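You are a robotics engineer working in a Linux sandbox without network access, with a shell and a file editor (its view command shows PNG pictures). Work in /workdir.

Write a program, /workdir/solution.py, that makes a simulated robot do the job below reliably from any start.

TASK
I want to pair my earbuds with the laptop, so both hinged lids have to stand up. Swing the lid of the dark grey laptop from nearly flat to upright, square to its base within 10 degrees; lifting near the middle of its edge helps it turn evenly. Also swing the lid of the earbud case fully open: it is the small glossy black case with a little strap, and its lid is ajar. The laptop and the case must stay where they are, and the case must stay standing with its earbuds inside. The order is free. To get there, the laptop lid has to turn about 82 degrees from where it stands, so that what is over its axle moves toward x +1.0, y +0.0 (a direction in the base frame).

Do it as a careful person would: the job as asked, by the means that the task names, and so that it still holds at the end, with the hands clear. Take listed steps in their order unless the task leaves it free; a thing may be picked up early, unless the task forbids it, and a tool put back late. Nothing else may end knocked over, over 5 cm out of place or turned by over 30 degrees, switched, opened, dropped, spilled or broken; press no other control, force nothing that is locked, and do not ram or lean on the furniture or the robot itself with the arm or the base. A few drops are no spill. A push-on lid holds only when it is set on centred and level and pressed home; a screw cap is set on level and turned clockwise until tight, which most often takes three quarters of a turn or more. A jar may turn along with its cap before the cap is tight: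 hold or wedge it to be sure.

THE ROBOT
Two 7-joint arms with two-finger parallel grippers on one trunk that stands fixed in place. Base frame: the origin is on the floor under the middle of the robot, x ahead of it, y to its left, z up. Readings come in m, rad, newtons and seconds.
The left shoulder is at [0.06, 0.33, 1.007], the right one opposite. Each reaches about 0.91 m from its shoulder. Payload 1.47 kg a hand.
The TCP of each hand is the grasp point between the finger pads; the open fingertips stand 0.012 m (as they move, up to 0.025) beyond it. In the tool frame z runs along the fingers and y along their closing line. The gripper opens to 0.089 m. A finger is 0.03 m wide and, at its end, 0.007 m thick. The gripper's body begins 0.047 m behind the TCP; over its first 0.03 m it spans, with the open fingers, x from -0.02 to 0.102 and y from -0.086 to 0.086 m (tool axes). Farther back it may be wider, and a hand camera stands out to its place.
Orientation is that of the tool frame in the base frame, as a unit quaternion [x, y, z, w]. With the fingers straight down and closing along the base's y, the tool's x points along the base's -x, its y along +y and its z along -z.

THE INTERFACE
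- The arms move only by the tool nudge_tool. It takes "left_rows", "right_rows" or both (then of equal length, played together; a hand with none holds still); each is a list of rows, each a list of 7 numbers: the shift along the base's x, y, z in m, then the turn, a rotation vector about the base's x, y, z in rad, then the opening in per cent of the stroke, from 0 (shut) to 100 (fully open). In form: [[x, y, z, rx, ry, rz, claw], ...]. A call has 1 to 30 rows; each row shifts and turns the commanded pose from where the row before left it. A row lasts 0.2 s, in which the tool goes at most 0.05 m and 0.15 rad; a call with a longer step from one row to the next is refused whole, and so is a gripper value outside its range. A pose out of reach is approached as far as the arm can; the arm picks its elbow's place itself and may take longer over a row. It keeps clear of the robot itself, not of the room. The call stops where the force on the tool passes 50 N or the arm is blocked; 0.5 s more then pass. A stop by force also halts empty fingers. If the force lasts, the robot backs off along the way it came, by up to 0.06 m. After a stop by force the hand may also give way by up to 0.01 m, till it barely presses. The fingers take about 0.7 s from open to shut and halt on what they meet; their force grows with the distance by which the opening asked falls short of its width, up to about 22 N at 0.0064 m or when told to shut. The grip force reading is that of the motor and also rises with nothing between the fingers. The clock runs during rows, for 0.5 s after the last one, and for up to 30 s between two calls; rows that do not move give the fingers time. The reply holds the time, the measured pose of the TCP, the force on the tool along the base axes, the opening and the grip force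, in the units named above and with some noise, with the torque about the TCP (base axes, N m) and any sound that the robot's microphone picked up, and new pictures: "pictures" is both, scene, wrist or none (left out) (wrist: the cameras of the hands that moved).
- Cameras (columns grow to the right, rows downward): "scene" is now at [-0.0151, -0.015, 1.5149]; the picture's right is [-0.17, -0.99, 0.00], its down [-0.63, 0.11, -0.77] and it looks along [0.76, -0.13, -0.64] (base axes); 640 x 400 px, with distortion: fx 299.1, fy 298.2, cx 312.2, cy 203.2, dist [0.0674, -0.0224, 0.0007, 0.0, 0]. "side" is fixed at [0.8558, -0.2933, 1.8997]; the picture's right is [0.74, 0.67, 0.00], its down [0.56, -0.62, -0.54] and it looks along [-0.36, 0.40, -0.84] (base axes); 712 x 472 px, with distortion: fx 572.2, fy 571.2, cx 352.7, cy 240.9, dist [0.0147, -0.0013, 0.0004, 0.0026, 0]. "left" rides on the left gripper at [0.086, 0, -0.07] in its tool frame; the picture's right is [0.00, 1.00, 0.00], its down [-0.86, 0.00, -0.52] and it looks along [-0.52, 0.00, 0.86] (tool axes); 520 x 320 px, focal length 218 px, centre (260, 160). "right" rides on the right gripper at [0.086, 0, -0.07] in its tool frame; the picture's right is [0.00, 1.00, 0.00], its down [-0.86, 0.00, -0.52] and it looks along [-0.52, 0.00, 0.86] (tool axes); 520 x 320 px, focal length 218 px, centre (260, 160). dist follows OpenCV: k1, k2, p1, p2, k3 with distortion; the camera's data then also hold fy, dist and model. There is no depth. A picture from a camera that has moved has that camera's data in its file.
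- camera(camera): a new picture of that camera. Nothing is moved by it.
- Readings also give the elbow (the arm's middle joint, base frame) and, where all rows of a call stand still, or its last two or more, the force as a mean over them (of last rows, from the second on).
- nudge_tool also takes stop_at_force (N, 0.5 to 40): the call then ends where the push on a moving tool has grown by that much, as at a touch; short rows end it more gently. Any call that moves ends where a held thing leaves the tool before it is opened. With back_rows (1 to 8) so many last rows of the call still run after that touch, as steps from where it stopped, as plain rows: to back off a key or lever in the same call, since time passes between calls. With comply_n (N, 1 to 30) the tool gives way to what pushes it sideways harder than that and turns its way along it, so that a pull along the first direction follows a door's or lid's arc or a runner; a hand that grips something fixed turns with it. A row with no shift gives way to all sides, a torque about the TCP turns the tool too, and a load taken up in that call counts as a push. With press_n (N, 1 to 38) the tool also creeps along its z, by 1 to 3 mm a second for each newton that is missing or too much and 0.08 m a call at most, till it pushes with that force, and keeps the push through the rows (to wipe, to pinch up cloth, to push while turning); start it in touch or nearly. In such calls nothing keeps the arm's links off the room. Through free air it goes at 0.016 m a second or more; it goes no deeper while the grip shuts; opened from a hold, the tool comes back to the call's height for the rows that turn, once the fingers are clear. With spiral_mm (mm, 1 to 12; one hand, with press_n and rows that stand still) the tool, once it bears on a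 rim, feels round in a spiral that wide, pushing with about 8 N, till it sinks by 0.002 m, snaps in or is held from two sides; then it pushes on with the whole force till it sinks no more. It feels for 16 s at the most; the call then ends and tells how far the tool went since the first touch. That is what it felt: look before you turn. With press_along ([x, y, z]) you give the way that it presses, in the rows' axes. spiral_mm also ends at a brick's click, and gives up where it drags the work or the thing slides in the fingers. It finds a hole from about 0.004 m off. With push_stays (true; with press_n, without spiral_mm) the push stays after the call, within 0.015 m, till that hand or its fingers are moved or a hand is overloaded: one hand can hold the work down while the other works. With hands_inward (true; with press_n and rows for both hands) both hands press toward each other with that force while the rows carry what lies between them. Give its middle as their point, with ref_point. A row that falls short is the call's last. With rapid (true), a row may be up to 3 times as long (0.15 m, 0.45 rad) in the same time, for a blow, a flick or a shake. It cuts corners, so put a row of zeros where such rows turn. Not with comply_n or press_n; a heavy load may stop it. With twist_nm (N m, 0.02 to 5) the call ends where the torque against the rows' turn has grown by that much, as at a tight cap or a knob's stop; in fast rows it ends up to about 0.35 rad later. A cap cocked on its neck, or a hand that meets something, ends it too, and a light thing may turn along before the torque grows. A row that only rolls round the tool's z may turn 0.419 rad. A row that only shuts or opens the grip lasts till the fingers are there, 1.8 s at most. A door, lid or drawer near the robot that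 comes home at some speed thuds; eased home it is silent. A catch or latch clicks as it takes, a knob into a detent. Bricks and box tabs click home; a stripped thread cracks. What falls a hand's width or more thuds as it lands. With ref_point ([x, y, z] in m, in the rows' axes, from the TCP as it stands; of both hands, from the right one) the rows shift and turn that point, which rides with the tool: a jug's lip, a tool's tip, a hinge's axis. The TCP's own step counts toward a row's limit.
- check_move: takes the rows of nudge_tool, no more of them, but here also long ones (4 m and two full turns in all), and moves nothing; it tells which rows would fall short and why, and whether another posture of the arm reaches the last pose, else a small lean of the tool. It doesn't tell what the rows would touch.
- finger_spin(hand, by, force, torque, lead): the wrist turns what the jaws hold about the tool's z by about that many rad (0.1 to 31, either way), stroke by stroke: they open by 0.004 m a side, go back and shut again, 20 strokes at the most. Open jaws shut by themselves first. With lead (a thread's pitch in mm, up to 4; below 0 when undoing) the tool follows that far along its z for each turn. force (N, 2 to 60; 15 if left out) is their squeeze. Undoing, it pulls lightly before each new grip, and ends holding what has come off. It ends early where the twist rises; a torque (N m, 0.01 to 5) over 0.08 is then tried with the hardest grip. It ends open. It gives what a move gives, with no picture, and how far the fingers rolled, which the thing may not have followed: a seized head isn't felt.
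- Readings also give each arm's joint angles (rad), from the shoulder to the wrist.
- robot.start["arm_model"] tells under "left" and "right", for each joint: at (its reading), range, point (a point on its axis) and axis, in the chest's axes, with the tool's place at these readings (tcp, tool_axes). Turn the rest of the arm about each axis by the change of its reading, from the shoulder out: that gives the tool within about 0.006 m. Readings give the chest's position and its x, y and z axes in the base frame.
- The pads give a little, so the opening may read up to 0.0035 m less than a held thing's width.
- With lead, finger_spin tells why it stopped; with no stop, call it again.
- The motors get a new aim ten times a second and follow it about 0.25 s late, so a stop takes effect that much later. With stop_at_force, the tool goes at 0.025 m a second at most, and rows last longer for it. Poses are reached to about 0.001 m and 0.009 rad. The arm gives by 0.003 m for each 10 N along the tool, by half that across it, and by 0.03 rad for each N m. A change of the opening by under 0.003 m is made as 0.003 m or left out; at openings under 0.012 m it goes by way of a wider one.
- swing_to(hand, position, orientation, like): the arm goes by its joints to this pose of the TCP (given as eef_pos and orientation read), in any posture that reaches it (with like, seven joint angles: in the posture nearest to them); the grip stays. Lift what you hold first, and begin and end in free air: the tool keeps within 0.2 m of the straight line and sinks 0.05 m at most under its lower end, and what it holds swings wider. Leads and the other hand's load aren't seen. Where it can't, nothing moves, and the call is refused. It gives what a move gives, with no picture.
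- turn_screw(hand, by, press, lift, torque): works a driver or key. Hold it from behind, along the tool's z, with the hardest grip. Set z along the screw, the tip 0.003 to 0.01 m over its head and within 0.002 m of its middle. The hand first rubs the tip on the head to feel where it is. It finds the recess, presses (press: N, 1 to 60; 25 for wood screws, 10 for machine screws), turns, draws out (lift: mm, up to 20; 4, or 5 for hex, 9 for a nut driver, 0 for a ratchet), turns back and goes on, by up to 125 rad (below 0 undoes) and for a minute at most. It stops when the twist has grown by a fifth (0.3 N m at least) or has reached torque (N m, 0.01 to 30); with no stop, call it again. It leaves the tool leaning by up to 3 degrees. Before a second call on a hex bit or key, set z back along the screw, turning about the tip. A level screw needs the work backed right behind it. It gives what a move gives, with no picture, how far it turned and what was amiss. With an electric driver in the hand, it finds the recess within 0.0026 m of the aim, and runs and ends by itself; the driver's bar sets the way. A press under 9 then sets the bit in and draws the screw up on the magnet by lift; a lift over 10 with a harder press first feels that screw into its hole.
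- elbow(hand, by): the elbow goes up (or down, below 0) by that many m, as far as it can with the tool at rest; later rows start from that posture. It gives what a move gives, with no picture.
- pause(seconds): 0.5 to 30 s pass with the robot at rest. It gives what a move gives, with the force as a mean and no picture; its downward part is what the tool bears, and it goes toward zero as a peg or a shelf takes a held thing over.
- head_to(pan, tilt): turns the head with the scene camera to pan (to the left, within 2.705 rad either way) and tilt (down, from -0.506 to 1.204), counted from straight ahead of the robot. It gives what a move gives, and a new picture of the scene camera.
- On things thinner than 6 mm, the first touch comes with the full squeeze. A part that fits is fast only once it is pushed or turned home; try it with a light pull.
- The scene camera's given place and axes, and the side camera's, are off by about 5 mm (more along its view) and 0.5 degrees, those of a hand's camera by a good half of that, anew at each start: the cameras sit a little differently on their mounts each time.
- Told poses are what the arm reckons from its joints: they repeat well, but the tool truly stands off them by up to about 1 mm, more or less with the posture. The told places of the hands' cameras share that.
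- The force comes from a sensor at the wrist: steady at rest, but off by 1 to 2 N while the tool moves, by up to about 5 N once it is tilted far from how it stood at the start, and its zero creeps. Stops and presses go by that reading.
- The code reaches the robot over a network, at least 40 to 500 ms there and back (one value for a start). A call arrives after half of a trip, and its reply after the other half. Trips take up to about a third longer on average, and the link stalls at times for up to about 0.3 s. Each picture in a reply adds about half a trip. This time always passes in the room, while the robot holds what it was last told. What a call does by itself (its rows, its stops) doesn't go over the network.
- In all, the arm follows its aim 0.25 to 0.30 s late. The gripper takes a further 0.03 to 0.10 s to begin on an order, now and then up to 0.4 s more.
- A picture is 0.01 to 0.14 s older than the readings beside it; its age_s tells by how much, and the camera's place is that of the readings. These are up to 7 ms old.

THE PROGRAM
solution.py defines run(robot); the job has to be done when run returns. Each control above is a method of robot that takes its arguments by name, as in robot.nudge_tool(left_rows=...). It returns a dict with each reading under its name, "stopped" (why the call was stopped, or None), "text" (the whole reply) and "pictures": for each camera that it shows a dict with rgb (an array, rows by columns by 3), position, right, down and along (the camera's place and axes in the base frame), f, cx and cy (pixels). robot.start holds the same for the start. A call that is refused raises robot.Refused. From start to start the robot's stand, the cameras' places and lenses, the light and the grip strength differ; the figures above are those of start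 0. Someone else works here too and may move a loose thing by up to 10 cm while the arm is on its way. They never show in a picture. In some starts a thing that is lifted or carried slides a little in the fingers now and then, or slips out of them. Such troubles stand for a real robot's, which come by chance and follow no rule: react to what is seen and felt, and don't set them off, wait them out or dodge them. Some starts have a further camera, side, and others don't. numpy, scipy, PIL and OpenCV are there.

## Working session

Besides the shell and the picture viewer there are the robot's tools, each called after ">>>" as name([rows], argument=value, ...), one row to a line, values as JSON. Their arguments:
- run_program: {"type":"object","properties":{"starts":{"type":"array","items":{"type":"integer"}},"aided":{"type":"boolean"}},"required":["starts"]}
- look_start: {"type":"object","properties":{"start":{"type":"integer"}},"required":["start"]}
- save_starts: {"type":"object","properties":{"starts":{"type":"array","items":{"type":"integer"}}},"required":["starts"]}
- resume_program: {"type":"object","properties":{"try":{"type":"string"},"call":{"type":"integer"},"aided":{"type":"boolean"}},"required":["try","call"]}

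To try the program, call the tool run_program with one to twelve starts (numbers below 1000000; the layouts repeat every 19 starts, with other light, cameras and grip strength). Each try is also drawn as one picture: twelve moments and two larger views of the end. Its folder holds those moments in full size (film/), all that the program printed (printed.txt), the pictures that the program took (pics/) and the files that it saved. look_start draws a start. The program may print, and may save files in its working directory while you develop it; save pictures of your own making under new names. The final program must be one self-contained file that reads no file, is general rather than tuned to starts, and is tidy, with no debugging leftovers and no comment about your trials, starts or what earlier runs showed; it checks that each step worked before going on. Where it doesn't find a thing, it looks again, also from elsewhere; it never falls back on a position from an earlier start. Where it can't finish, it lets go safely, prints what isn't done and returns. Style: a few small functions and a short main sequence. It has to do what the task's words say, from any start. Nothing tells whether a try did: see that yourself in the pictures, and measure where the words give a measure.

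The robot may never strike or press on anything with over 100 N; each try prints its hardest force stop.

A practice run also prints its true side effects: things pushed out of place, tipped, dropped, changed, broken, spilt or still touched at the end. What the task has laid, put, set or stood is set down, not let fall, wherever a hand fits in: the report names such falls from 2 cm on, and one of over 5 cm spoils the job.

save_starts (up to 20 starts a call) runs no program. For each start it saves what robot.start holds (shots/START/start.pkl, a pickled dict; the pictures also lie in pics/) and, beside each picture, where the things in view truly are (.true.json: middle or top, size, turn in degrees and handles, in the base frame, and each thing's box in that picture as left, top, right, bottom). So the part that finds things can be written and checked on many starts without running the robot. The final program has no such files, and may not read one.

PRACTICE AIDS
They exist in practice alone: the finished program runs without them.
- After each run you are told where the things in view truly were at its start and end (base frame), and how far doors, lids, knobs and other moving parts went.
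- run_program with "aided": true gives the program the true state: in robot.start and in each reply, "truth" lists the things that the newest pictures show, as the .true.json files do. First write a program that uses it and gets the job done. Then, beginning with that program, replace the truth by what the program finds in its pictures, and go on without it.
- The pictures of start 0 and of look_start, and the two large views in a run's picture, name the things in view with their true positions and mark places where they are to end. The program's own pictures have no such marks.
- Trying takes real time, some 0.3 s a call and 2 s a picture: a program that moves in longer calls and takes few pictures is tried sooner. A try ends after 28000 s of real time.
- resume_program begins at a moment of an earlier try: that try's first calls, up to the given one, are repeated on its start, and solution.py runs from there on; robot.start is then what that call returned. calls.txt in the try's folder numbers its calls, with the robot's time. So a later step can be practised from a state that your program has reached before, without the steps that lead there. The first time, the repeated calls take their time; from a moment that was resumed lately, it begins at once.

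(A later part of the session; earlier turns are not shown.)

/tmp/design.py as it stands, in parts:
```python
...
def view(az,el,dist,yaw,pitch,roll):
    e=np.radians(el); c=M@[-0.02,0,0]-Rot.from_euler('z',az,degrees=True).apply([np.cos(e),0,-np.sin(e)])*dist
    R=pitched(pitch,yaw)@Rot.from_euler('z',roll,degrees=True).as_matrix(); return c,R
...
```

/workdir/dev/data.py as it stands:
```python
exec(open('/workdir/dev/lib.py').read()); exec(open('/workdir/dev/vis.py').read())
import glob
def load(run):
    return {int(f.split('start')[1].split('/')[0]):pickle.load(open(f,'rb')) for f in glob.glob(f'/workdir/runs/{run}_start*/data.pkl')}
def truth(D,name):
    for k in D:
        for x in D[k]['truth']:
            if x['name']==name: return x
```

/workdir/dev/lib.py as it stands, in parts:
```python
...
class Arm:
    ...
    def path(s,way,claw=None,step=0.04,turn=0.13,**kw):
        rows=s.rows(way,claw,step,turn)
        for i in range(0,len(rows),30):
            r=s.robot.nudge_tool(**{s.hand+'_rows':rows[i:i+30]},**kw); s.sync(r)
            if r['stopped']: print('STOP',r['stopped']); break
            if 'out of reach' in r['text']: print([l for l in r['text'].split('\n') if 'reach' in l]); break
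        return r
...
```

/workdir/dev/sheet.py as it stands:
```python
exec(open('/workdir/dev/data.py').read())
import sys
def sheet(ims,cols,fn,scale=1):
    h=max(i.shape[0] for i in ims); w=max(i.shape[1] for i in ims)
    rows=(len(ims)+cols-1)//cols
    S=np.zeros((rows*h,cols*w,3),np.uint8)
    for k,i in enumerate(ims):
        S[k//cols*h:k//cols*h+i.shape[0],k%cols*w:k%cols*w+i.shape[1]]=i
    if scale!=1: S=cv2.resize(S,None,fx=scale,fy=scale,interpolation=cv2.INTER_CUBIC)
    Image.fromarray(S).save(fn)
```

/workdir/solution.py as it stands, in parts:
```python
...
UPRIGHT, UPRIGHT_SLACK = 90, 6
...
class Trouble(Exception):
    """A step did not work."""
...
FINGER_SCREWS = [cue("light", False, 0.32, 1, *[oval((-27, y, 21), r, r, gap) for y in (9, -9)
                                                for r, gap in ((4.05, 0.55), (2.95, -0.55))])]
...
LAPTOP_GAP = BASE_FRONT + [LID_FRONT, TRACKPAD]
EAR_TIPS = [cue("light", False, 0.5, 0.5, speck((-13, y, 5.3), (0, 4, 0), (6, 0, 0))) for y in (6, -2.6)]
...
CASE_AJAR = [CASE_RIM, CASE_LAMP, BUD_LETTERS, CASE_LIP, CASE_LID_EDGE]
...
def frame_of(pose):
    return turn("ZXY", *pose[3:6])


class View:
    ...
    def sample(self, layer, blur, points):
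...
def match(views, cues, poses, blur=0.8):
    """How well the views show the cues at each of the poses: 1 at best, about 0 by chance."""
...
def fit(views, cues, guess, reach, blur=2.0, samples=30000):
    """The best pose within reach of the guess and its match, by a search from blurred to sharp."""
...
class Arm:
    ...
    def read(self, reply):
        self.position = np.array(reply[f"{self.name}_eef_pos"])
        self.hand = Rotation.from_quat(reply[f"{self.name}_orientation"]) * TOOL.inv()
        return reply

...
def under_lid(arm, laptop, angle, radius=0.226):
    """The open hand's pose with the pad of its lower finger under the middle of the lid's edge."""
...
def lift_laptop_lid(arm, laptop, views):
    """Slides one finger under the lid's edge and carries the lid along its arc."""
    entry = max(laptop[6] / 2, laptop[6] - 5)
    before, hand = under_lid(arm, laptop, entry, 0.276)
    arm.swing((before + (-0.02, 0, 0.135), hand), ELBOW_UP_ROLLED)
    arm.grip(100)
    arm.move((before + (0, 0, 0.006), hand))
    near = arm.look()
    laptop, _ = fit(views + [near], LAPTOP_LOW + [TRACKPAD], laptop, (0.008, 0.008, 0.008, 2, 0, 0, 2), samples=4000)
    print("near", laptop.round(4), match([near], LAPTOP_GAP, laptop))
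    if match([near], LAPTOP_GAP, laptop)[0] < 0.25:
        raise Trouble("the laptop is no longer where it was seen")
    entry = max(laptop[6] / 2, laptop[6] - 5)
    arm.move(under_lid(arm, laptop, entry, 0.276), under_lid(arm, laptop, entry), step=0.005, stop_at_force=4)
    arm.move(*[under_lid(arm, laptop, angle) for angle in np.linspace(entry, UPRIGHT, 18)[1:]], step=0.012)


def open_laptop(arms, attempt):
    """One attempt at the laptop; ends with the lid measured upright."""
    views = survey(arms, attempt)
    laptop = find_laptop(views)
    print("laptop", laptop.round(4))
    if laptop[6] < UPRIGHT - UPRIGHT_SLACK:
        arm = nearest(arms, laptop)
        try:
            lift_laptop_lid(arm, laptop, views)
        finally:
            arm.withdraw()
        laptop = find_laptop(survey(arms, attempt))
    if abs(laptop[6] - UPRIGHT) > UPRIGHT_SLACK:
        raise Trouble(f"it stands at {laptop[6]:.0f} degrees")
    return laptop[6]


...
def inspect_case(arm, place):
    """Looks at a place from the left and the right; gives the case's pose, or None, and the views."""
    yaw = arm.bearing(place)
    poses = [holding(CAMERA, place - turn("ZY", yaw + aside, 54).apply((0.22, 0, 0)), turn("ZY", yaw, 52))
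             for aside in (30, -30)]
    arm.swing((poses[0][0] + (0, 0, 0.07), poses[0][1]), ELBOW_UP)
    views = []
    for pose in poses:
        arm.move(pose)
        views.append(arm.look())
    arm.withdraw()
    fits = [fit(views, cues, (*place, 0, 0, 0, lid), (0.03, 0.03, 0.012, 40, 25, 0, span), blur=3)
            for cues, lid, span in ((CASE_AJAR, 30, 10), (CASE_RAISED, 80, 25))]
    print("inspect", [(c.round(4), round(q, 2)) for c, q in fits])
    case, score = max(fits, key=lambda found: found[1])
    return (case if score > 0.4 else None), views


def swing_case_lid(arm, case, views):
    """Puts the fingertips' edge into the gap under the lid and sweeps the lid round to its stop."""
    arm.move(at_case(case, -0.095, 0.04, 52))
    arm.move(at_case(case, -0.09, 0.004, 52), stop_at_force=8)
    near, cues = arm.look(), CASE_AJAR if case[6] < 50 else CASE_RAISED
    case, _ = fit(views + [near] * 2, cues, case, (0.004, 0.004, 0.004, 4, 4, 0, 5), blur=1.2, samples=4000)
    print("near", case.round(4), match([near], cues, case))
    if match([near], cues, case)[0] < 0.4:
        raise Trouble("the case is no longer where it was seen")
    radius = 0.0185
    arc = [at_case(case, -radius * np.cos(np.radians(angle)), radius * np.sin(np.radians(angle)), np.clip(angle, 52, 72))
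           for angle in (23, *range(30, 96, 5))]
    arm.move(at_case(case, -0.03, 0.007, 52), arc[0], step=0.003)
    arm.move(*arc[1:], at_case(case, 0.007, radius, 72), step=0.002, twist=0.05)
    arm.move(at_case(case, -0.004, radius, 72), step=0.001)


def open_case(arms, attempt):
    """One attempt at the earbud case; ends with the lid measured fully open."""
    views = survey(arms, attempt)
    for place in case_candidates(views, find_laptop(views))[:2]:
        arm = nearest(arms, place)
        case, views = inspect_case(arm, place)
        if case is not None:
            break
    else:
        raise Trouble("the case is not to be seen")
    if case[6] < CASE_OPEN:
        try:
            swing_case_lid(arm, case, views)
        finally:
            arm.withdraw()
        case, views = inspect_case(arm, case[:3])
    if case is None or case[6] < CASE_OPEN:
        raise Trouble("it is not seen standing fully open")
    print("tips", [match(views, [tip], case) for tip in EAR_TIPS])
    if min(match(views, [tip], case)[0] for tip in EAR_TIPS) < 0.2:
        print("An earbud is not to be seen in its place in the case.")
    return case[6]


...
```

```bash
cd /workdir && cat > dev/h3.py <<'EOF'
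import sys,pickle
sys.path.insert(0,'/workdir')
import numpy as np, cv2
from solution import *
np.set_printoptions(precision=3,suppress=True,linewidth=200)
D=pickle.load(open('dev/h2.pkl','rb'))
def truecase(lap): 
    return min([(0.852,0.712,0.284),(0.802,0.662,0.234),(0.752,0.612,0.234)],key=lambda t:abs(t[0]-lap[0]))[1:]
for d,(views,laptop) in D.items():
    back, side = np.mgrid[-0.34:0.03:0.005, -0.6:0.6:0.005]
    places = laptop[:3] + np.dstack([back, side, 0 * back + 0.028]) @ frame_of(laptop).inv().as_matrix()
    details = [np.abs(view.sample("light", 0.8, places) - view.sample("light", 4, places)) for view in views]
    busy = np.nan_to_num(np.fmin.reduce([gaussian_filter(np.nan_to_num(x), 2.5) + 0 * x for x in details]))
    ring = np.abs(np.hypot(*np.mgrid[-14:15, -14:15]) - 13) < 0.5
    alone = busy / (cv2.filter2D(busy, -1, ring / ring.sum()) + 0.03)
    peaks = (alone == maximum_filter(alone, 15)) & (alone > 1) & ((np.abs(side) > 0.2) | (back < -0.27))
    out=[]
    for lone,place,b,s in sorted(zip(alone[peaks], places[peaks],back[peaks],side[peaks]), key=lambda p: -p[0])[:8]:
        sc=fit(views, CASE_AJAR, (*place, 0, 0, 0, 30), (0.03, 0.03, 0.01, 35, 22, 0, 0), 1.5, 6000)[1]
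        out.append((lone*sc**2,lone,sc,b,s,np.linalg.norm(place[:2]-truecase(laptop))<0.04))
    print(d[-7:],' | '.join('%s%.2f l%.1f s%.2f (%.2f,%.2f)'%('*' if o[5] else '',*o[:5]) for o in sorted(out,reverse=True)[:5]),flush=True)
EOF
time python dev/h3.py
```

```text
start20 *0.27 l3.4 s0.28 (-0.15,0.32) | 0.07 l3.3 s0.15 (0.02,-0.32) | 0.06 l2.7 s0.15 (0.02,-0.52) | 0.05 l2.9 s0.14 (0.02,-0.23) | 0.05 l2.6 s0.14 (-0.34,0.42)
start21 *0.15 l3.0 s0.22 (-0.16,0.33) | 0.09 l2.5 s0.19 (-0.18,-0.53) | 0.08 l2.6 s0.18 (-0.34,0.57) | 0.07 l2.3 s0.18 (-0.34,0.23) | 0.05 l2.6 s0.13 (0.02,-0.22)
start22 *0.14 l3.0 s0.22 (-0.16,0.34) | 0.10 l2.8 s0.19 (-0.20,-0.60) | 0.10 l2.8 s0.19 (-0.34,0.18) | 0.07 l2.6 s0.16 (-0.34,0.44) | 0.06 l3.0 s0.15 (-0.34,0.31)
start23 *0.22 l3.1 s0.27 (-0.15,0.32) | 0.07 l3.2 s0.15 (0.02,-0.33) | 0.07 l2.5 s0.16 (0.02,-0.53) | 0.06 l2.9 s0.15 (0.02,-0.39) | 0.06 l3.0 s0.14 (0.02,-0.23)
start24 *0.15 l3.3 s0.21 (-0.15,0.32) | 0.11 l2.6 s0.21 (-0.34,0.23) | 0.06 l2.5 s0.15 (0.02,-0.23) | 0.04 l2.2 s0.14 (-0.34,0.07) | 0.04 l2.1 s0.13 (0.02,-0.34)
start25 0.17 l3.0 s0.24 (-0.34,0.18) | *0.14 l3.2 s0.21 (-0.15,0.32) | 0.08 l2.9 s0.16 (-0.34,0.31) | 0.07 l2.4 s0.17 (-0.34,-0.06) | 0.06 l2.4 s0.16 (-0.34,0.05)
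start26 *0.23 l3.3 s0.26 (-0.16,0.33) | 0.06 l3.2 s0.14 (0.02,-0.33) | 0.06 l2.8 s0.15 (0.02,-0.53) | 0.05 l2.6 s0.14 (0.02,0.45) | 0.05 l2.9 s0.14 (0.02,-0.23)
start27 0.12 l2.3 s0.23 (-0.34,0.23) | *0.11 l3.2 s0.19 (-0.16,0.33) | 0.05 l2.3 s0.16 (-0.34,0.53) | 0.05 l2.4 s0.14 (0.02,0.21) | 0.05 l2.3 s0.14 (-0.34,0.43)
start28 *0.15 l3.4 s0.21 (-0.15,0.32) | 0.05 l2.2 s0.14 (0.02,-0.53) | 0.04 l2.2 s0.14 (-0.34,0.42) | 0.04 l2.4 s0.13 (0.02,-0.23) | 0.04 l2.6 s0.13 (0.02,-0.33)
start29 *0.15 l2.9 s0.23 (-0.15,0.33) | 0.10 l2.3 s0.21 (-0.34,0.23) | 0.09 l2.1 s0.21 (-0.34,0.18) | 0.07 l2.8 s0.15 (0.02,-0.54) | 0.05 l2.2 s0.16 (-0.32,0.60)
start30 *0.09 l3.0 s0.17 (-0.15,0.32) | 0.04 l2.2 s0.14 (0.02,-0.52) | 0.03 l2.3 s0.12 (-0.28,0.60) | 0.03 l2.3 s0.11 (0.02,0.21) | 0.02 l2.3 s0.10 (0.02,0.51)
start31 *0.12 l3.2 s0.19 (-0.16,0.33) | 0.09 l2.4 s0.20 (-0.34,0.23) | 0.06 l2.3 s0.16 (-0.18,-0.54) | 0.06 l2.2 s0.16 (-0.34,0.56) | 0.05 l2.3 s0.15 (-0.34,-0.02)
real	0m16.911s
user	0m16.619s
sys	0m0.492s
```

```bash
cd /workdir && cat > dev/h3.py <<'EOF'
import sys,pickle
sys.path.insert(0,'/workdir')
import numpy as np, cv2
from solution import *
np.set_printoptions(precision=3,suppress=True,linewidth=200)
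D=pickle.load(open('dev/h2.pkl','rb'))
def truecase(lap): 
    return min([(0.852,0.712,0.284),(0.802,0.662,0.234),(0.752,0.612,0.234)],key=lambda t:abs(t[0]-lap[0]))[1:]
maps=[]
for d,(views,laptop) in D.items():
    back, side = np.mgrid[-0.4:0.1:0.005, -0.67:0.67:0.005]
    places = laptop[:3] + np.dstack([back, side, 0 * back + 0.028]) @ frame_of(laptop).inv().as_matrix()
    details = [np.abs(view.sample("light", 0.8, places) - view.sample("light", 4, places)) for view in views]
    busy = np.nan_to_num(np.fmin.reduce([gaussian_filter(np.nan_to_num(x), 2.5) + 0 * x for x in details]))
    ring = np.abs(np.hypot(*np.mgrid[-14:15, -14:15]) - 13) < 0.5
    alone = busy / (cv2.filter2D(busy, -1, ring / ring.sum()) + 0.03)
    zone=(np.abs(back+0.14)<0.17)&(np.abs(np.abs(side)-0.4)<0.2)
    peaks = (alone == maximum_filter(alone, 15)) & (alone > 1) & zone
    maps.append(np.uint8(np.clip(alone/3.5,0,1)*255*(0.6+0.4*zone))[::-1,::-1])
    out=[]
    for lone,place,b,s in sorted(zip(alone[peaks], places[peaks],back[peaks],side[peaks]), key=lambda p: -p[0])[:8]:
        sc=fit(views, CASE_AJAR, (*place, 0, 0, 0, 30), (0.03, 0.03, 0.01, 35, 22, 0, 0), 1.5, 6000)[1]
        out.append((lone*sc**2,lone,sc,b,s,np.linalg.norm(place[:2]-truecase(laptop))<0.04))
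    print(d[-7:],' | '.join('%s%.2f l%.1f s%.2f (%.2f,%.2f)'%('*' if o[5] else '',*o[:5]) for o in sorted(out,reverse=True)[:5]),flush=True)
cv2.imwrite('dev/h3.png',cv2.resize(np.vstack([np.hstack(maps[i:i+3]) for i in range(0,12,3)]),None,fx=1.7,fy=1.7))
EOF
time python dev/h3.py
```

```text
start20 *0.27 l3.4 s0.28 (-0.15,0.32) | 0.12 l2.2 s0.24 (-0.19,-0.49) | 0.05 l2.3 s0.15 (0.02,-0.34) | 0.04 l2.7 s0.12 (0.02,0.21) | 0.03 l2.3 s0.12 (-0.09,-0.50)
start21 *0.15 l3.0 s0.22 (-0.16,0.33) | 0.09 l2.5 s0.19 (-0.18,-0.54) | 0.05 l2.5 s0.14 (0.02,0.21) | 0.04 l2.3 s0.14 (0.02,-0.33) | 0.04 l2.6 s0.12 (0.02,0.52)
start22 *0.14 l3.0 s0.22 (-0.16,0.34) | 0.09 l2.9 s0.18 (-0.20,-0.59) | 0.06 l2.1 s0.17 (0.02,-0.48) | 0.03 l2.9 s0.11 (0.00,0.55) | 0.03 l2.2 s0.12 (0.01,0.46)
start23 *0.22 l3.1 s0.27 (-0.15,0.32) | 0.14 l2.1 s0.26 (-0.19,-0.47) | 0.06 l2.4 s0.15 (0.02,0.21) | 0.05 l2.2 s0.15 (0.02,-0.38) | 0.05 l2.2 s0.15 (0.02,-0.33)
start24 *0.15 l3.3 s0.21 (-0.15,0.32) | 0.08 l2.1 s0.20 (-0.19,-0.50) | 0.04 l2.3 s0.13 (0.02,-0.33) | 0.03 l2.2 s0.12 (0.02,-0.38) | 0.03 l2.5 s0.11 (0.02,0.21)
start25 *0.14 l3.2 s0.21 (-0.15,0.32) | 0.08 l2.4 s0.19 (0.03,-0.58) | 0.05 l2.3 s0.15 (0.01,0.22) | 0.05 l2.4 s0.14 (0.01,-0.34) | 0.05 l2.0 s0.15 (0.01,-0.46)
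start26 *0.23 l3.3 s0.26 (-0.16,0.32) | 0.09 l2.1 s0.20 (-0.19,-0.49) | 0.05 l2.4 s0.15 (0.02,0.21) | 0.05 l2.3 s0.14 (0.02,-0.33) | 0.04 l2.3 s0.13 (0.02,0.30)
start27 *0.11 l3.2 s0.19 (-0.16,0.33) | 0.05 l2.4 s0.14 (0.02,0.20) | 0.05 l2.0 s0.15 (0.02,-0.46) | 0.04 l2.0 s0.15 (-0.18,-0.53) | 0.04 l2.3 s0.13 (0.02,-0.34)
start28 *0.15 l3.4 s0.21 (-0.15,0.31) | 0.10 l2.1 s0.22 (-0.19,-0.49) | 0.04 l2.5 s0.13 (0.02,0.22) | 0.04 l2.2 s0.13 (0.02,-0.33) | 0.03 l2.1 s0.12 (0.02,-0.38)
start29 *0.15 l2.9 s0.23 (-0.15,0.32) | 0.05 l2.2 s0.16 (0.02,-0.54) | 0.05 l2.3 s0.15 (0.02,0.21) | 0.04 l2.3 s0.13 (0.02,-0.33) | 0.03 l2.7 s0.11 (0.01,0.51)
start30 *0.09 l3.0 s0.17 (-0.15,0.32) | 0.07 l2.2 s0.17 (-0.19,-0.48) | 0.03 l2.3 s0.11 (0.02,0.20) | 0.02 l2.1 s0.11 (0.02,0.43) | 0.02 l2.4 s0.10 (0.02,0.51)
start31 *0.12 l3.2 s0.19 (-0.16,0.33) | 0.06 l2.1 s0.17 (-0.01,-0.54) | 0.06 l2.3 s0.16 (-0.18,-0.54) | 0.04 l2.5 s0.13 (0.02,0.21) | 0.03 l2.6 s0.11 (0.02,0.55)
real	0m16.870s
user	0m16.500s
sys	0m0.568s
```

View /workdir/dev/h3.png

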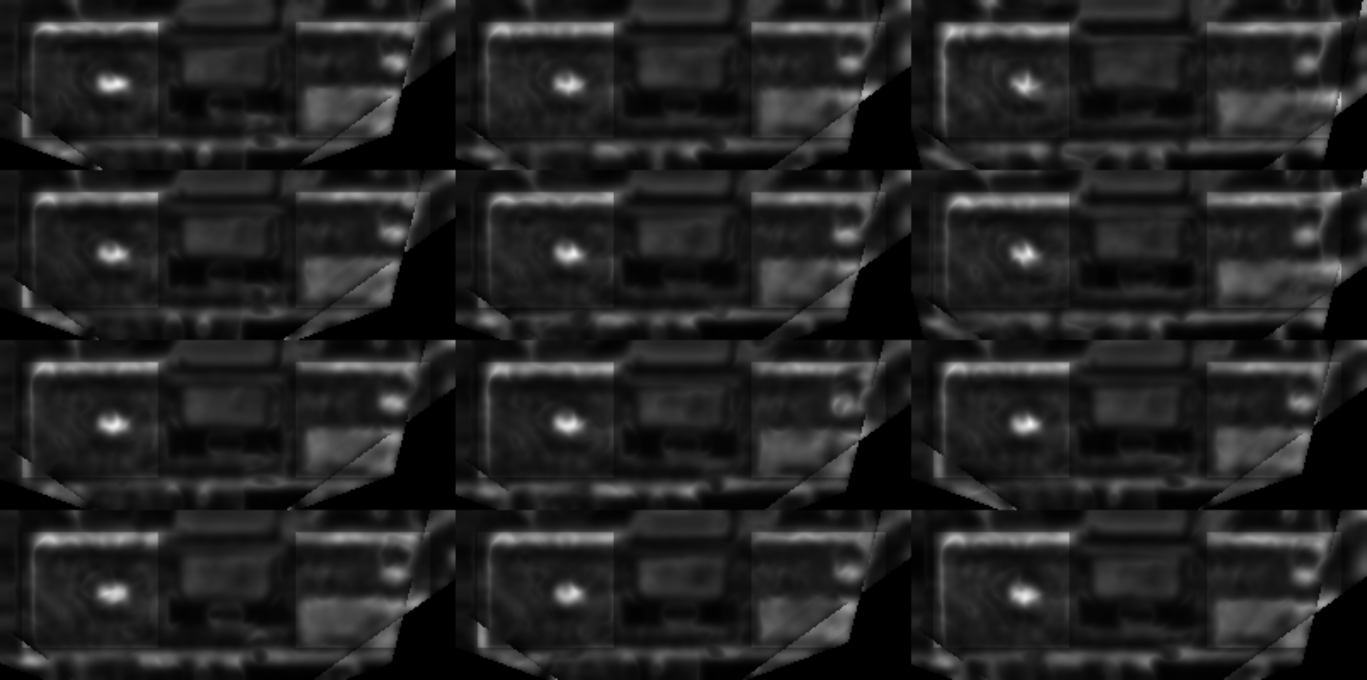

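```bash
cd /workdir && python - <<'EOF'
s=open('solution.py').read()
def rep(a,b):
    global s
    assert s.count(a)==1,(a,s.count(a))
    s=s.replace(a,b)
rep('''    back, side = np.mgrid[-0.34:0.03:0.005, -0.6:0.6:0.005]
''','''    back, side = np.mgrid[-0.4:0.1:0.005, -0.67:0.67:0.005]
    around = (back > -0.31) & (back < 0.03) & (np.abs(side) < 0.6) & ((np.abs(side) > 0.2) | (back < -0.27))
''')
rep('''    peaks = (alone == maximum_filter(alone, 15)) & (alone > 1) & ((np.abs(side) > 0.2) | (back < -0.27))
    rated = [(lone * fit(views, CASE_AJAR, (*place, 0, 0, 0, 30), (0.03, 0.03, 0.01, 35, 22, 0, 0), 1.5, 6000)[1] ** 2, place)
             for lone, place in sorted(zip(alone[peaks], places[peaks]), key=lambda pair: -pair[0])[:8]]
    return [place for _, place in sorted(rated, key=lambda pair: -pair[0])]
''','''    peaks = around & (alone > 1) & (alone == maximum_filter(alone, 15))
    order = np.argsort(-alone[peaks])[:8]
    spots, reach = places[peaks][order], (0.03, 0.03, 0.01, 35, 22, 0, 0)
    likeness = [fit(views, CASE_AJAR, (*spot, 0, 0, 0, 30), reach, blur=1.5, samples=6000)[1] for spot in spots]
    return spots[np.argsort(-alone[peaks][order] * likeness)]
''')
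rep('''    print("near", laptop.round(4), match([near], LAPTOP_GAP, laptop))
''','')
rep('''    print("laptop", laptop.round(4))
''','')
rep('''    print("inspect", [(c.round(4), round(q, 2)) for c, q in fits])
''','')
rep('''    print("near", case.round(4), match([near], cues, case))
''','')
rep('''    print("tips", [match(views, [tip], case) for tip in EAR_TIPS])
''','')
rep('''    arm.move(*[under_lid(arm, laptop, angle) for angle in np.linspace(entry, UPRIGHT, 18)[1:]], step=0.012)
''','''    arc = [under_lid(arm, laptop, angle) for angle in np.linspace(entry, UPRIGHT, 16)[1:]]
    arm.move(*arc, step=0.012, stop_at_force=15)
''')
rep("case if score > 0.4 else None","case if score > 0.45 else None")
open('solution.py','w').write(s); open('dev/v3.py','w').write(s)
EOF
cat > dev/trace.py <<'EOF'


# ---- development only: tracing and fault injection
np.set_printoptions(precision=3, suppress=True, linewidth=200)
_fit = fit
def fit(views, cues, guess, reach, blur=2.0, samples=30000):
    p, q = _fit(views, cues, guess, reach, blur, samples)
    if cues is not FINGER_SCREWS and samples != 6000:
        name = [k for k, v in globals().items() if v is cues]
        print("   fit", name[:1], p, round(q, 2), "last view", match(views[-1:], cues, p).round(2),
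              "gap", match(views[-1:], LAPTOP_GAP, p).round(2))
    return p, q
_move = Arm.move
CUTS = {"laptop": [], "case": []}
def move(self, *poses, **options):
    kind = None if len(poses) < 10 else "laptop" if options["step"] > 0.005 else "case"
    if kind and CUTS[kind]:
        _move(self, *poses[:CUTS[kind].pop(0)], **options)
        raise Trouble("injected cut")
    _move(self, *poses, **options)
Arm.move = move
EOF
cat dev/v3.py dev/trace.py > solution.py
echo 'CUTS = {"laptop": [5, 8], "case": [6]}' >> solution.py; python -c "import solution"
```

```text
(no output)
```

>>> run_program(starts=[0,1,2])

```text
start 0: the program ran to its end; ended at 239 s after 109 calls; force stops 0; side effects: none; picture: runs/015_start0/film.png
truly, at the start (base frame, m): laptop lid middle [0.732, -0.05, 0.965], turned to 8.3 degrees (shut 0.0, open 125.0); earbud case lid middle [0.706, 0.289, 0.99], turned to 29.9 degrees (shut 0.0, open 95.0)
truly, at the end (base frame, m): laptop lid middle [0.793, -0.05, 1.052], turned to 60.1 degrees (shut 0.0, open 125.0); earbud case lid middle [0.726, 0.287, 0.986], turned to 95.0 degrees (shut 0.0, open 95.0); left earbud middle [0.701, 0.293, 0.963], turned -87.0 degrees; right earbud middle [0.701, 0.271, 0.969], turned -88.0 degrees; earbud case middle [0.7, 0.27, 0.948], turned -91.0 degrees; left control key middle [0.58, -0.303, 0.948], slid to -0.0 (shut 0.0, open 0.002); function key middle [0.58, -0.327, 0.948], slid to -0.0 (shut 0.0, open 0.002); left shift key middle [0.6, -0.311, 0.949], slid to -0.0 (shut 0.0, open 0.002); left alt key middle [0.58, -0.351, 0.948], slid to -0.0 (shut 0.0, open 0.002); caps lock key middle [0.621, -0.307, 0.95], slid to -0.0 (shut 0.0, open 0.002); z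 key middle [0.6, -0.342, 0.949], slid to -0.0 (shut 0.0, open 0.002); a key middle [0.621, -0.333, 0.95], slid to -0.0 (shut 0.0, open 0.002); x key middle [0.6, -0.361, 0.949], slid to -0.0 (shut 0.0, open 0.002); tab key middle [0.642, -0.304, 0.952], slid to -0.0 (shut 0.0, open 0.002); s key middle [0.621, -0.351, 0.95], slid to -0.0 (shut 0.0, open 0.002); c key middle [0.6, -0.379, 0.949], slid to -0.0 (shut 0.0, open 0.002)
truly, parts that move: laptop lid turns from 0 (shut) to 125 (open) degrees: 8.3 at the start, 8.3 to 60.2 on the way, 60.1 at the end; earbud case lid turns from 0 (shut) to 95 (open) degrees: 29.9 at the start, 29.7 to 95 on the way, 95 at the end; left control key slides from 0 (shut) to 2 (open) mm: -0 at the start, -0 to -0 on the way, -0 at the end; function key slides from 0 (shut) to 2 (open) mm: -0 at the start, -0 to -0 on the way, -0 at the end; left alt key slides from 0 (shut) to 2 (open) mm: -0 at the start, -0 to -0 on the way, -0 at the end; left shift key slides from 0 (shut) to 2 (open) mm: -0 at the start, -0 to -0 on the way, -0 at the end; z key slides from 0 (shut) to 2 (open) mm: -0 at the start, -0 to -0 on the way, -0 at the end; caps lock key slides from 0 (shut) to 2 (open) mm: -0 at the start, -0 to -0 on the way, -0 at the end
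PTOP_LOW'] [ 0.858 -0.059  0.937 -0.193  0.     0.    15.716] 0.42 last view [0.41] gap [0.46]
   fit ['LAPTOP_RAISED'] [ 0.851 -0.05   0.946 -0.05   0.     0.    60.475] 0.64 last view [0.64] gap [0.54]
   fit [] [ 0.848 -0.048  0.952 -0.473  0.     0.    58.88 ] 0.11 last view [0.12] gap [0.15]
The laptop's lid: the laptop is no longer where it was seen.
   fit ['LAPTOP_LOW'] [ 0.859 -0.054  0.931 -0.271  0.     0.     8.   ] 0.42 last view [0.41] gap [0.41]
   fit ['LAPTOP_LOW'] [ 0.857 -0.055  0.936 -0.2    0.     0.    16.723] 0.44 last view [0.42] gap [0.43]
   fit ['LAPTOP_RAISED'] [ 0.852 -0.051  0.945 -0.152  0.     0.    60.365] 0.65 last view [0.64] gap [0.55]
   fit [] [ 0.849 -0.043  0.953 -0.076  0.     0.    58.6  ] 0.16 last view [0.14] gap [0.15]
The laptop's lid: the laptop is no longer where it was seen.
Not done: the laptop's lid is not open.
   fit ['LAPTOP_LOW'] [ 0.857 -0.048  0.939 -0.278  0.     0.     8.   ] 0.47 last view [0.45] gap [0.55]
   fit ['LAPTOP_LOW'] [ 0.861 -0.049  0.932 -0.192  0.     0.    12.   ] 0.46 last view [0.45] gap [0.54]
   fit ['LAPTOP_RAISED'] [ 0.851 -0.051  0.946 -0.198  0.     0.    60.356] 0.69 last view [0.68] gap [0.56]
   fit ['CASE_AJAR'] [  0.711   0.282   0.973  -0.543 -17.239   0.     32.432] 0.74 last view [0.75] gap [-0.04]
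   fit ['CASE_RAISED'] [  0.711   0.282   0.973  -1.435 -17.527   0.     58.137] 0.66 last view [0.64] gap [-0.03]
   fit ['CASE_AJAR'] [  0.711   0.282   0.973  -0.297 -16.891   0.     32.01 ] 0.81 last view [0.89] gap [0.]
The earbud case's lid: injected cut.
   fit ['LAPTOP_LOW'] [ 0.861 -0.052  0.93  -0.399  0.     0.     8.   ] 0.47 last view [0.46] gap [0.51]
   fit ['LAPTOP_LOW'] [ 0.861 -0.054  0.931 -0.212  0.     0.    27.63 ] 0.51 last view [0.48] gap [0.61]
   fit ['LAPTOP_RAISED'] [ 0.852 -0.051  0.946 -0.165  0.     0.    60.221] 0.67 last view [0.67] gap [0.58]
   fit ['CASE_AJAR'] [  0.712   0.282   0.971  -1.569 -18.665   0.     31.398] 0.62 last view [0.66] gap [-0.04]
   fit ['CASE_RAISED'] [  0.712   0.282   0.972  -1.492 -18.757   0.     55.   ] 0.61 last view [0.61] gap [-0.04]
   fit ['CASE_AJAR'] [  0.712   0.282   0.972  -2.401 -17.656   0.     29.908] 0.67 last view [0.74] gap [0.]
   fit ['CASE_AJAR'] [  0.713   0.282   0.972  -1.208 -16.995   0.     31.949] 0.7 last view [0.68] gap [-0.01]
   fit ['CASE_RAISED'] [  0.712   0.282   0.973  -1.133 -17.487   0.     94.389] 0.88 last view [0.86] gap [0.01]
The earbud case's lid stands at 94 degrees.

start 1: the program ran to its end; ended at 260 s after 109 calls; force stops 0; side effects: none; picture: runs/015_start1/film.png
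truly, at the start (base frame, m): laptop lid middle [0.632, -0.1, 0.965], turned to 8.3 degrees (shut 0.0, open 125.0); earbud case lid middle [0.606, 0.239, 0.99], turned to 29.9 degrees (shut 0.0, open 95.0)
truly, at the end (base frame, m): laptop lid middle [0.693, -0.1, 1.052], turned to 59.9 degrees (shut 0.0, open 125.0); earbud case lid middle [0.626, 0.237, 0.986], turned to 95.0 degrees (shut 0.0, open 95.0); left earbud middle [0.601, 0.243, 0.963], turned -87.0 degrees; right earbud middle [0.601, 0.221, 0.969], turned -88.0 degrees; earbud case middle [0.6, 0.22, 0.948], turned -91.0 degrees; left control key middle [0.48, -0.353, 0.948], slid to -0.0 (shut 0.0, open 0.002); left shift key middle [0.5, -0.361, 0.949], slid to -0.0 (shut 0.0, open 0.002); function key middle [0.48, -0.377, 0.948], slid to -0.0 (shut 0.0, open 0.002); caps lock key middle [0.521, -0.357, 0.95], slid to -0.0 (shut 0.0, open 0.002); tab key middle [0.542, -0.354, 0.952], slid to -0.0 (shut 0.0, open 0.002); z key middle [0.5, -0.392, 0.949], slid to -0.0 (shut 0.0, open 0.002); backtick key middle [0.563, -0.349, 0.953], slid to -0.0 (shut 0.0, open 0.002); left alt key middle [0.48, -0.401, 0.948], slid to -0.0 (shut 0.0, open 0.002); a key middle [0.521, -0.383, 0.95], slid to -0.0 (shut 0.0, open 0.002); q key middle [0.542, -0.377, 0.952], slid to -0.0 (shut 0.0, open 0.002); one key middle [0.563, -0.368, 0.953], slid to -0.0 (shut 0.0, open 0.002)
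truly, parts that move: laptop lid turns from 0 (shut) to 125 (open) degrees: 8.3 at the start, 8.3 to 60.1 on the way, 59.9 at the end; earbud case lid turns from 0 (shut) to 95 (open) degrees: 29.9 at the start, 29.7 to 95 on the way, 95 at the end; left control key slides from 0 (shut) to 2 (open) mm: -0 at the start, -0 to -0 on the way, -0 at the end; function key slides from 0 (shut) to 2 (open) mm: -0 at the start, -0 to -0 on the way, -0 at the end; left shift key slides from 0 (shut) to 2 (open) mm: -0 at the start, -0 to -0 on the way, -0 at the end; caps lock key slides from 0 (shut) to 2 (open) mm: -0 at the start, -0 to -0 on the way, -0 at the end; left alt key slides from 0 (shut) to 2 (open) mm: -0 at the start, -0 to -0 on the way, -0 at the end; z key slides from 0 (shut) to 2 (open) mm: -0 at the start, -0 to -0 on the way, -0 at the end
APTOP_LOW'] [ 0.753 -0.102  0.936 -0.588  0.     0.    12.002] 0.36 last view [0.35] gap [0.31]
   fit ['LAPTOP_RAISED'] [ 0.751 -0.1    0.941 -0.67   0.     0.    60.549] 0.52 last view [0.48] gap [0.42]
   fit [] [ 0.759 -0.106  0.949 -0.868  0.     0.    62.527] 0.1 last view [0.11] gap [0.02]
The laptop's lid: the laptop is no longer where it was seen.
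   fit ['LAPTOP_LOW'] [ 0.757 -0.103  0.923 -0.454  0.     0.     8.   ] 0.39 last view [0.38] gap [0.31]
   fit ['LAPTOP_LOW'] [ 0.754 -0.1    0.934 -0.334  0.     0.    16.733] 0.4 last view [0.42] gap [0.38]
   fit ['LAPTOP_RAISED'] [ 0.752 -0.1    0.943 -0.345  0.     0.    60.417] 0.53 last view [0.52] gap [0.59]
   fit [] [ 0.751 -0.093  0.951  0.459  0.     0.    58.672] 0.14 last view [0.11] gap [0.05]
The laptop's lid: the laptop is no longer where it was seen.
Not done: the laptop's lid is not open.
   fit ['LAPTOP_LOW'] [ 0.748 -0.099  0.952 -0.391  0.     0.     8.   ] 0.38 last view [0.4] gap [0.4]
   fit ['LAPTOP_LOW'] [ 0.757 -0.096  0.931 -0.568  0.     0.    12.962] 0.41 last view [0.41] gap [0.43]
   fit ['LAPTOP_RAISED'] [ 0.751 -0.1    0.944 -0.339  0.     0.    60.577] 0.61 last view [0.6] gap [0.49]
   fit ['CASE_AJAR'] [  0.612   0.231   0.973  -3.88  -19.13    0.     28.642] 0.74 last view [0.74] gap [-0.01]
   fit ['CASE_RAISED'] [  0.612   0.231   0.974  -3.753 -18.732   0.     55.728] 0.69 last view [0.7] gap [-0.01]
   fit ['CASE_AJAR'] [  0.612   0.231   0.974  -3.301 -19.294   0.     26.96 ] 0.78 last view [0.83] gap [0.01]
The earbud case's lid: injected cut.
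   fit ['LAPTOP_LOW'] [ 0.759 -0.106  0.924 -0.469  0.     0.     8.   ] 0.4 last view [0.37] gap [0.31]
   fit ['LAPTOP_LOW'] [ 0.755 -0.096  0.937 -0.609  0.     0.    13.38 ] 0.41 last view [0.4] gap [0.34]
   fit ['LAPTOP_RAISED'] [ 0.752 -0.101  0.946 -0.357  0.     0.    60.036] 0.57 last view [0.53] gap [0.46]
   fit ['CASE_AJAR'] [  0.612   0.231   0.973  -3.454 -18.889   0.     30.632] 0.68 last view [0.61] gap [-0.05]
   fit ['CASE_RAISED'] [  0.613   0.231   0.972  -3.215 -18.869   0.     59.669] 0.71 last view [0.62] gap [-0.05]
   fit ['CASE_RAISED'] [  0.612   0.231   0.974  -2.675 -17.98    0.     55.778] 0.75 last view [0.83] gap [0.01]
   fit ['CASE_AJAR'] [  0.613   0.232   0.973  -2.371 -17.774   0.     32.029] 0.62 last view [0.52] gap [-0.03]
   fit ['CASE_RAISED'] [  0.612   0.232   0.976  -0.359 -17.308   0.     91.862] 0.78 last view [0.68] gap [0.01]
The earbud case's lid stands at 92 degrees.

start 2: the program ran to its end; ended at 233 s after 109 calls; force stops 0; side effects: none; picture: runs/015_start2/film.png
truly, at the start (base frame, m): laptop lid middle [0.682, -0.1, 0.965], turned to 8.3 degrees (shut 0.0, open 125.0); earbud case lid middle [0.656, 0.239, 0.99], turned to 29.9 degrees (shut 0.0, open 95.0)
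truly, at the end (base frame, m): laptop lid middle [0.742, -0.1, 1.052], turned to 59.4 degrees (shut 0.0, open 125.0); earbud case lid middle [0.676, 0.237, 0.986], turned to 95.0 degrees (shut 0.0, open 95.0); left earbud middle [0.651, 0.243, 0.963], turned -86.0 degrees; right earbud middle [0.651, 0.221, 0.969], turned -88.0 degrees; earbud case middle [0.65, 0.22, 0.948], turned -91.0 degrees; left control key middle [0.53, -0.353, 0.948], slid to -0.0 (shut 0.0, open 0.002); left shift key middle [0.55, -0.361, 0.949], slid to -0.0 (shut 0.0, open 0.002); function key middle [0.53, -0.377, 0.948], slid to -0.0 (shut 0.0, open 0.002); caps lock key middle [0.571, -0.357, 0.95], slid to -0.0 (shut 0.0, open 0.002); left alt key middle [0.53, -0.401, 0.948], slid to -0.0 (shut 0.0, open 0.002); tab key middle [0.592, -0.354, 0.952], slid to -0.0 (shut 0.0, open 0.002); z key middle [0.55, -0.392, 0.949], slid to -0.0 (shut 0.0, open 0.002); a key middle [0.571, -0.383, 0.95], slid to -0.0 (shut 0.0, open 0.002); backtick key middle [0.613, -0.349, 0.953], slid to -0.0 (shut 0.0, open 0.002); x key middle [0.55, -0.411, 0.949], slid to -0.0 (shut 0.0, open 0.002); q key middle [0.592, -0.377, 0.952], slid to -0.0 (shut 0.0, open 0.002)
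truly, parts that move: laptop lid turns from 0 (shut) to 125 (open) degrees: 8.3 at the start, 8.3 to 59.6 on the way, 59.4 at the end; earbud case lid turns from 0 (shut) to 95 (open) degrees: 29.9 at the start, 29.7 to 95 on the way, 95 at the end; left control key slides from 0 (shut) to 2 (open) mm: -0 at the start, -0 to -0 on the way, -0 at the end; function key slides from 0 (shut) to 2 (open) mm: -0 at the start, -0 to -0 on the way, -0 at the end; left shift key slides from 0 (shut) to 2 (open) mm: -0 at the start, -0 to -0 on the way, -0 at the end; left alt key slides from 0 (shut) to 2 (open) mm: -0 at the start, -0 to -0 on the way, -0 at the end; caps lock key slides from 0 (shut) to 2 (open) mm: -0 at the start, -0 to -0 on the way, -0 at the end; z key slides from 0 (shut) to 2 (open) mm: -0 at the start, -0 to -0 on the way, -0 at the end

   fit ['LAPTOP_LOW'] [ 0.802 -0.135  0.939  0.298  0.     0.    30.536] 0.42 last view [0.5] gap [0.45]
   fit ['LAPTOP_RAISED'] [ 0.8   -0.1    0.944 -0.143  0.     0.    60.177] 0.61 last view [0.61] gap [0.52]
   fit [] [ 0.798 -0.098  0.946  0.201  0.     0.    59.18 ] 0.14 last view [0.11] gap [0.14]
The laptop's lid: the laptop is no longer where it was seen.
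   fit ['LAPTOP_LOW'] [ 0.807 -0.105  0.925 -0.274  0.     0.     8.   ] 0.36 last view [0.34] gap [0.28]
   fit ['LAPTOP_LOW'] [ 0.806 -0.102  0.927 -0.163  0.     0.    20.653] 0.35 last view [0.34] gap [0.3]
   fit ['LAPTOP_RAISED'] [ 0.8   -0.1    0.944 -0.107  0.     0.    60.081] 0.56 last view [0.57] gap [0.46]
   fit [] [ 0.808 -0.103  0.952  0.089  0.     0.    62.067] 0.12 last view [0.1] gap [0.01]
The laptop's lid: the laptop is no longer where it was seen.
Not done: the laptop's lid is not open.
   fit ['LAPTOP_LOW'] [ 0.808 -0.101  0.93  -0.512  0.     0.     8.   ] 0.37 last view [0.35] gap [0.42]
   fit ['LAPTOP_LOW'] [ 0.807 -0.094  0.931 -0.301  0.     0.    12.   ] 0.41 last view [0.41] gap [0.49]
   fit ['LAPTOP_RAISED'] [ 0.8   -0.1    0.944 -0.13   0.     0.    60.12 ] 0.66 last view [0.67] gap [0.54]
   fit ['CASE_AJAR'] [  0.661   0.233   0.973   1.672 -13.95    0.     34.038] 0.76 last view [0.71] gap [-0.]
   fit ['CASE_RAISED'] [  0.661   0.232   0.972  -2.755 -18.566   0.     56.297] 0.7 last view [0.67] gap [0.03]
   fit ['CASE_AJAR'] [  0.661   0.233   0.973   1.36  -14.407   0.     33.89 ] 0.81 last view [0.87] gap [0.]
The earbud case's lid: injected cut.
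   fit ['LAPTOP_LOW'] [ 0.808 -0.106  0.926 -0.137  0.     0.     8.   ] 0.4 last view [0.39] gap [0.38]
   fit ['LAPTOP_LOW'] [ 0.805 -0.094  0.935  0.022  0.     0.    12.588] 0.4 last view [0.36] gap [0.39]
   fit ['LAPTOP_RAISED'] [ 0.799 -0.101  0.946 -0.133  0.     0.    59.779] 0.63 last view [0.61] gap [0.51]
   fit ['CASE_AJAR'] [  0.661   0.232   0.973  -2.328 -18.35    0.     28.146] 0.72 last view [0.68] gap [0.04]
   fit ['CASE_RAISED'] [  0.661   0.232   0.972  -1.916 -18.211   0.     55.   ] 0.76 last view [0.64] gap [0.03]
   fit ['CASE_RAISED'] [  0.661   0.232   0.972  -2.977 -19.577   0.     53.948] 0.8 last view [0.84] gap [0.]
   fit ['CASE_AJAR'] [  0.662   0.232   0.971  -2.156 -18.923   0.     30.288] 0.66 last view [0.57] gap [0.]
   fit ['CASE_RAISED'] [  0.661   0.232   0.973  -0.348 -17.085   0.     93.524] 0.86 last view [0.77] gap [0.02]
The earbud case's lid stands at 94 degrees.
```

```bash
cd /workdir && cp dev/v3.py solution.py && for s in 0 1 2; do head -17 runs/015_start$s/printed.txt | cut -c1-130; ls runs/015_start$s/pics | grep png | tr '\n' ' '; echo; done
cat > dev/h1.py <<'EOF'
exec(open('/workdir/dev/sheet.py').read())
import glob
ims=[]
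for s in (0,1):
    f=sorted(x for x in glob.glob(f'runs/015_start{s}/pics/*.png') if '/000_' not in x)
    ims+=[np.array(Image.open(f[i]).convert('RGB')) for i in (2,5,8)]
sheet(ims,3,'dev/h1.png',1)
EOF
python dev/h1.py
```

```text
   fit ['LAPTOP_LOW'] [ 0.851 -0.051  0.946 -0.242  0.     0.     8.   ] 0.76 last view [0.78] gap [0.69]
   fit ['LAPTOP_LOW'] [ 0.857 -0.053  0.936 -0.116  0.     0.    12.   ] 0.54 last view [0.53] gap [0.48]
   fit ['LAPTOP_RAISED'] [  0.865  -0.058   0.925  -0.284   0.      0.    102.019] 0.31 last view [0.29] gap [0.47]
   fit [] [ 0.851 -0.05   0.945 -0.252  0.     0.     8.368] 0.61 last view [0.46] gap [0.56]
The laptop's lid: injected cut.
   fit ['LAPTOP_LOW'] [ 0.861 -0.056  0.931 -0.425  0.     0.     8.   ] 0.44 last view [0.46] gap [0.39]
   fit ['LAPTOP_LOW'] [ 0.85  -0.053  0.951 -0.324  0.     0.    32.557] 0.58 last view [0.59] gap [0.64]
   fit ['LAPTOP_RAISED'] [ 0.855 -0.054  0.94  -0.371  0.     0.    85.811] 0.31 last view [0.29] gap [0.4]
   fit [] [ 0.85  -0.052  0.95  -0.218  0.     0.    32.736] 0.47 last view [0.39] gap [0.65]
The laptop's lid: injected cut.
   fit ['LAPTOP_LOW'] [ 0.858 -0.048  0.936 -0.317  0.     0.     8.   ] 0.44 last view [0.42] gap [0.56]
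   fit ['LAPTOP_LOW'] [ 0.858 -0.059  0.937 -0.193  0.     0.    15.716] 0.42 last view [0.41] gap [0.46]
   fit ['LAPTOP_RAISED'] [ 0.851 -0.05   0.946 -0.05   0.     0.    60.475] 0.64 last view [0.64] gap [0.54]
   fit [] [ 0.848 -0.048  0.952 -0.473  0.     0.    58.88 ] 0.11 last view [0.12] gap [0.15]
The laptop's lid: the laptop is no longer where it was seen.
   fit ['LAPTOP_LOW'] [ 0.859 -0.054  0.931 -0.271  0.     0.     8.   ] 0.42 last view [0.41] gap [0.41]
   fit ['LAPTOP_LOW'] [ 0.857 -0.055  0.936 -0.2    0.     0.    16.723] 0.44 last view [0.42] gap [0.43]
000_left.png 000_right.png 000_scene.png 000_side.png 008_left.png 010_right.png 016_right.png 028_left.png 030_right.png 036_right.png 048_left.png 050_right.png 056_right.png 064_left.png 066_right.png 072_right.png 080_left.png 082_right.png 087_left.png 090_left.png 096_left.png 105_left.png 107_right.png 112_left.png 115_left.png 121_left.png 130_left.png 134_left.png 
   fit ['LAPTOP_LOW'] [ 0.748 -0.099  0.942 -0.937  0.     0.     8.   ] 0.46 last view [0.22] gap [-0.09]
   fit ['LAPTOP_LOW'] [ 0.751 -0.101  0.934 -0.963  0.     0.    12.   ] 0.36 last view [0.25] gap [-0.05]
   fit ['LAPTOP_RAISED'] [ 0.999  0.249  1.     0.185  0.     0.    71.323] 0.24 last view [0.24] gap [0.43]
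   fit [] [ 0.753 -0.1    0.942 -0.301  0.     0.     8.849] 0.36 last view [0.42] gap [0.59]
The laptop's lid: injected cut.
   fit ['LAPTOP_LOW'] [ 0.749 -0.095  0.953 -0.686  0.     0.     8.   ] 0.32 last view [0.24] gap [0.11]
   fit ['LAPTOP_LOW'] [ 0.75  -0.101  0.948 -0.623  0.     0.    32.698] 0.51 last view [0.39] gap [0.23]
   fit ['LAPTOP_RAISED'] [ 0.989 -0.069  1.021 -0.182  0.     0.    41.463] 0.24 last view [0.25] gap [0.32]
   fit [] [ 0.75  -0.102  0.946 -0.554  0.     0.    32.94 ] 0.41 last view [0.37] gap [0.62]
The laptop's lid: injected cut.
   fit ['LAPTOP_LOW'] [ 0.758 -0.105  0.924 -0.642  0.     0.     8.   ] 0.33 last view [0.28] gap [0.2]
   fit ['LAPTOP_LOW'] [ 0.753 -0.102  0.936 -0.588  0.     0.    12.002] 0.36 last view [0.35] gap [0.31]
   fit ['LAPTOP_RAISED'] [ 0.751 -0.1    0.941 -0.67   0.     0.    60.549] 0.52 last view [0.48] gap [0.42]
   fit [] [ 0.759 -0.106  0.949 -0.868  0.     0.    62.527] 0.1 last view [0.11] gap [0.02]
The laptop's lid: the laptop is no longer where it was seen.
   fit ['LAPTOP_LOW'] [ 0.757 -0.103  0.923 -0.454  0.     0.     8.   ] 0.39 last view [0.38] gap [0.31]
   fit ['LAPTOP_LOW'] [ 0.754 -0.1    0.934 -0.334  0.     0.    16.733] 0.4 last view [0.42] gap [0.38]
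000_left.png 000_right.png 000_scene.png 000_side.png 008_left.png 011_right.png 017_right.png 029_left.png 031_right.png 037_right.png 049_left.png 051_right.png 057_right.png 065_left.png 067_right.png 073_right.png 080_left.png 083_right.png 088_left.png 091_left.png 097_left.png 106_left.png 108_right.png 113_left.png 116_left.png 122_left.png 132_left.png 135_left.png 
   fit ['LAPTOP_LOW'] [ 0.799 -0.102  0.947  0.041  0.     0.     8.   ] 0.63 last view [0.69] gap [0.54]
   fit ['LAPTOP_LOW'] [ 0.803 -0.102  0.939  0.005  0.     0.    12.009] 0.49 last view [0.53] gap [0.41]
   fit ['LAPTOP_RAISED'] [  0.807  -0.103   0.931  -0.09    0.      0.    106.263] 0.27 last view [0.25] gap [0.4]
   fit [] [ 0.8   -0.1    0.943 -0.033  0.     0.     8.879] 0.53 last view [0.42] gap [0.54]
The laptop's lid: injected cut.
   fit ['LAPTOP_LOW'] [ 0.999 -0.127  0.878 -0.527  0.     0.     8.   ] 0.34 last view [0.33] gap [0.37]
   fit ['LAPTOP_LOW'] [ 0.799 -0.104  0.946 -0.057  0.     0.    33.026] 0.52 last view [0.43] gap [0.44]
   fit ['LAPTOP_RAISED'] [ 1.    -0.127  0.876 -0.51   0.     0.    63.483] 0.24 last view [0.23] gap [0.36]
   fit [] [ 0.799 -0.102  0.946 -0.129  0.     0.    33.144] 0.45 last view [0.35] gap [0.61]
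The laptop's lid: injected cut.
   fit ['LAPTOP_LOW'] [ 0.81  -0.104  0.924 -0.113  0.     0.     8.   ] 0.35 last view [0.36] gap [0.31]
   fit ['LAPTOP_LOW'] [ 0.802 -0.135  0.939  0.298  0.     0.    30.536] 0.42 last view [0.5] gap [0.45]
   fit ['LAPTOP_RAISED'] [ 0.8   -0.1    0.944 -0.143  0.     0.    60.177] 0.61 last view [0.61] gap [0.52]
   fit [] [ 0.798 -0.098  0.946  0.201  0.     0.    59.18 ] 0.14 last view [0.11] gap [0.14]
The laptop's lid: the laptop is no longer where it was seen.
   fit ['LAPTOP_LOW'] [ 0.807 -0.105  0.925 -0.274  0.     0.     8.   ] 0.36 last view [0.34] gap [0.28]
   fit ['LAPTOP_LOW'] [ 0.806 -0.102  0.927 -0.163  0.     0.    20.653] 0.35 last view [0.34] gap [0.3]
000_left.png 000_right.png 000_scene.png 000_side.png 008_left.png 010_right.png 016_right.png 028_left.png 030_right.png 036_right.png 048_left.png 050_right.png 056_right.png 064_left.png 066_right.png 072_right.png 079_left.png 082_right.png 087_left.png 090_left.png 096_left.png 105_left.png 107_right.png 112_left.png 115_left.png 121_left.png 131_left.png 134_left.png 
```

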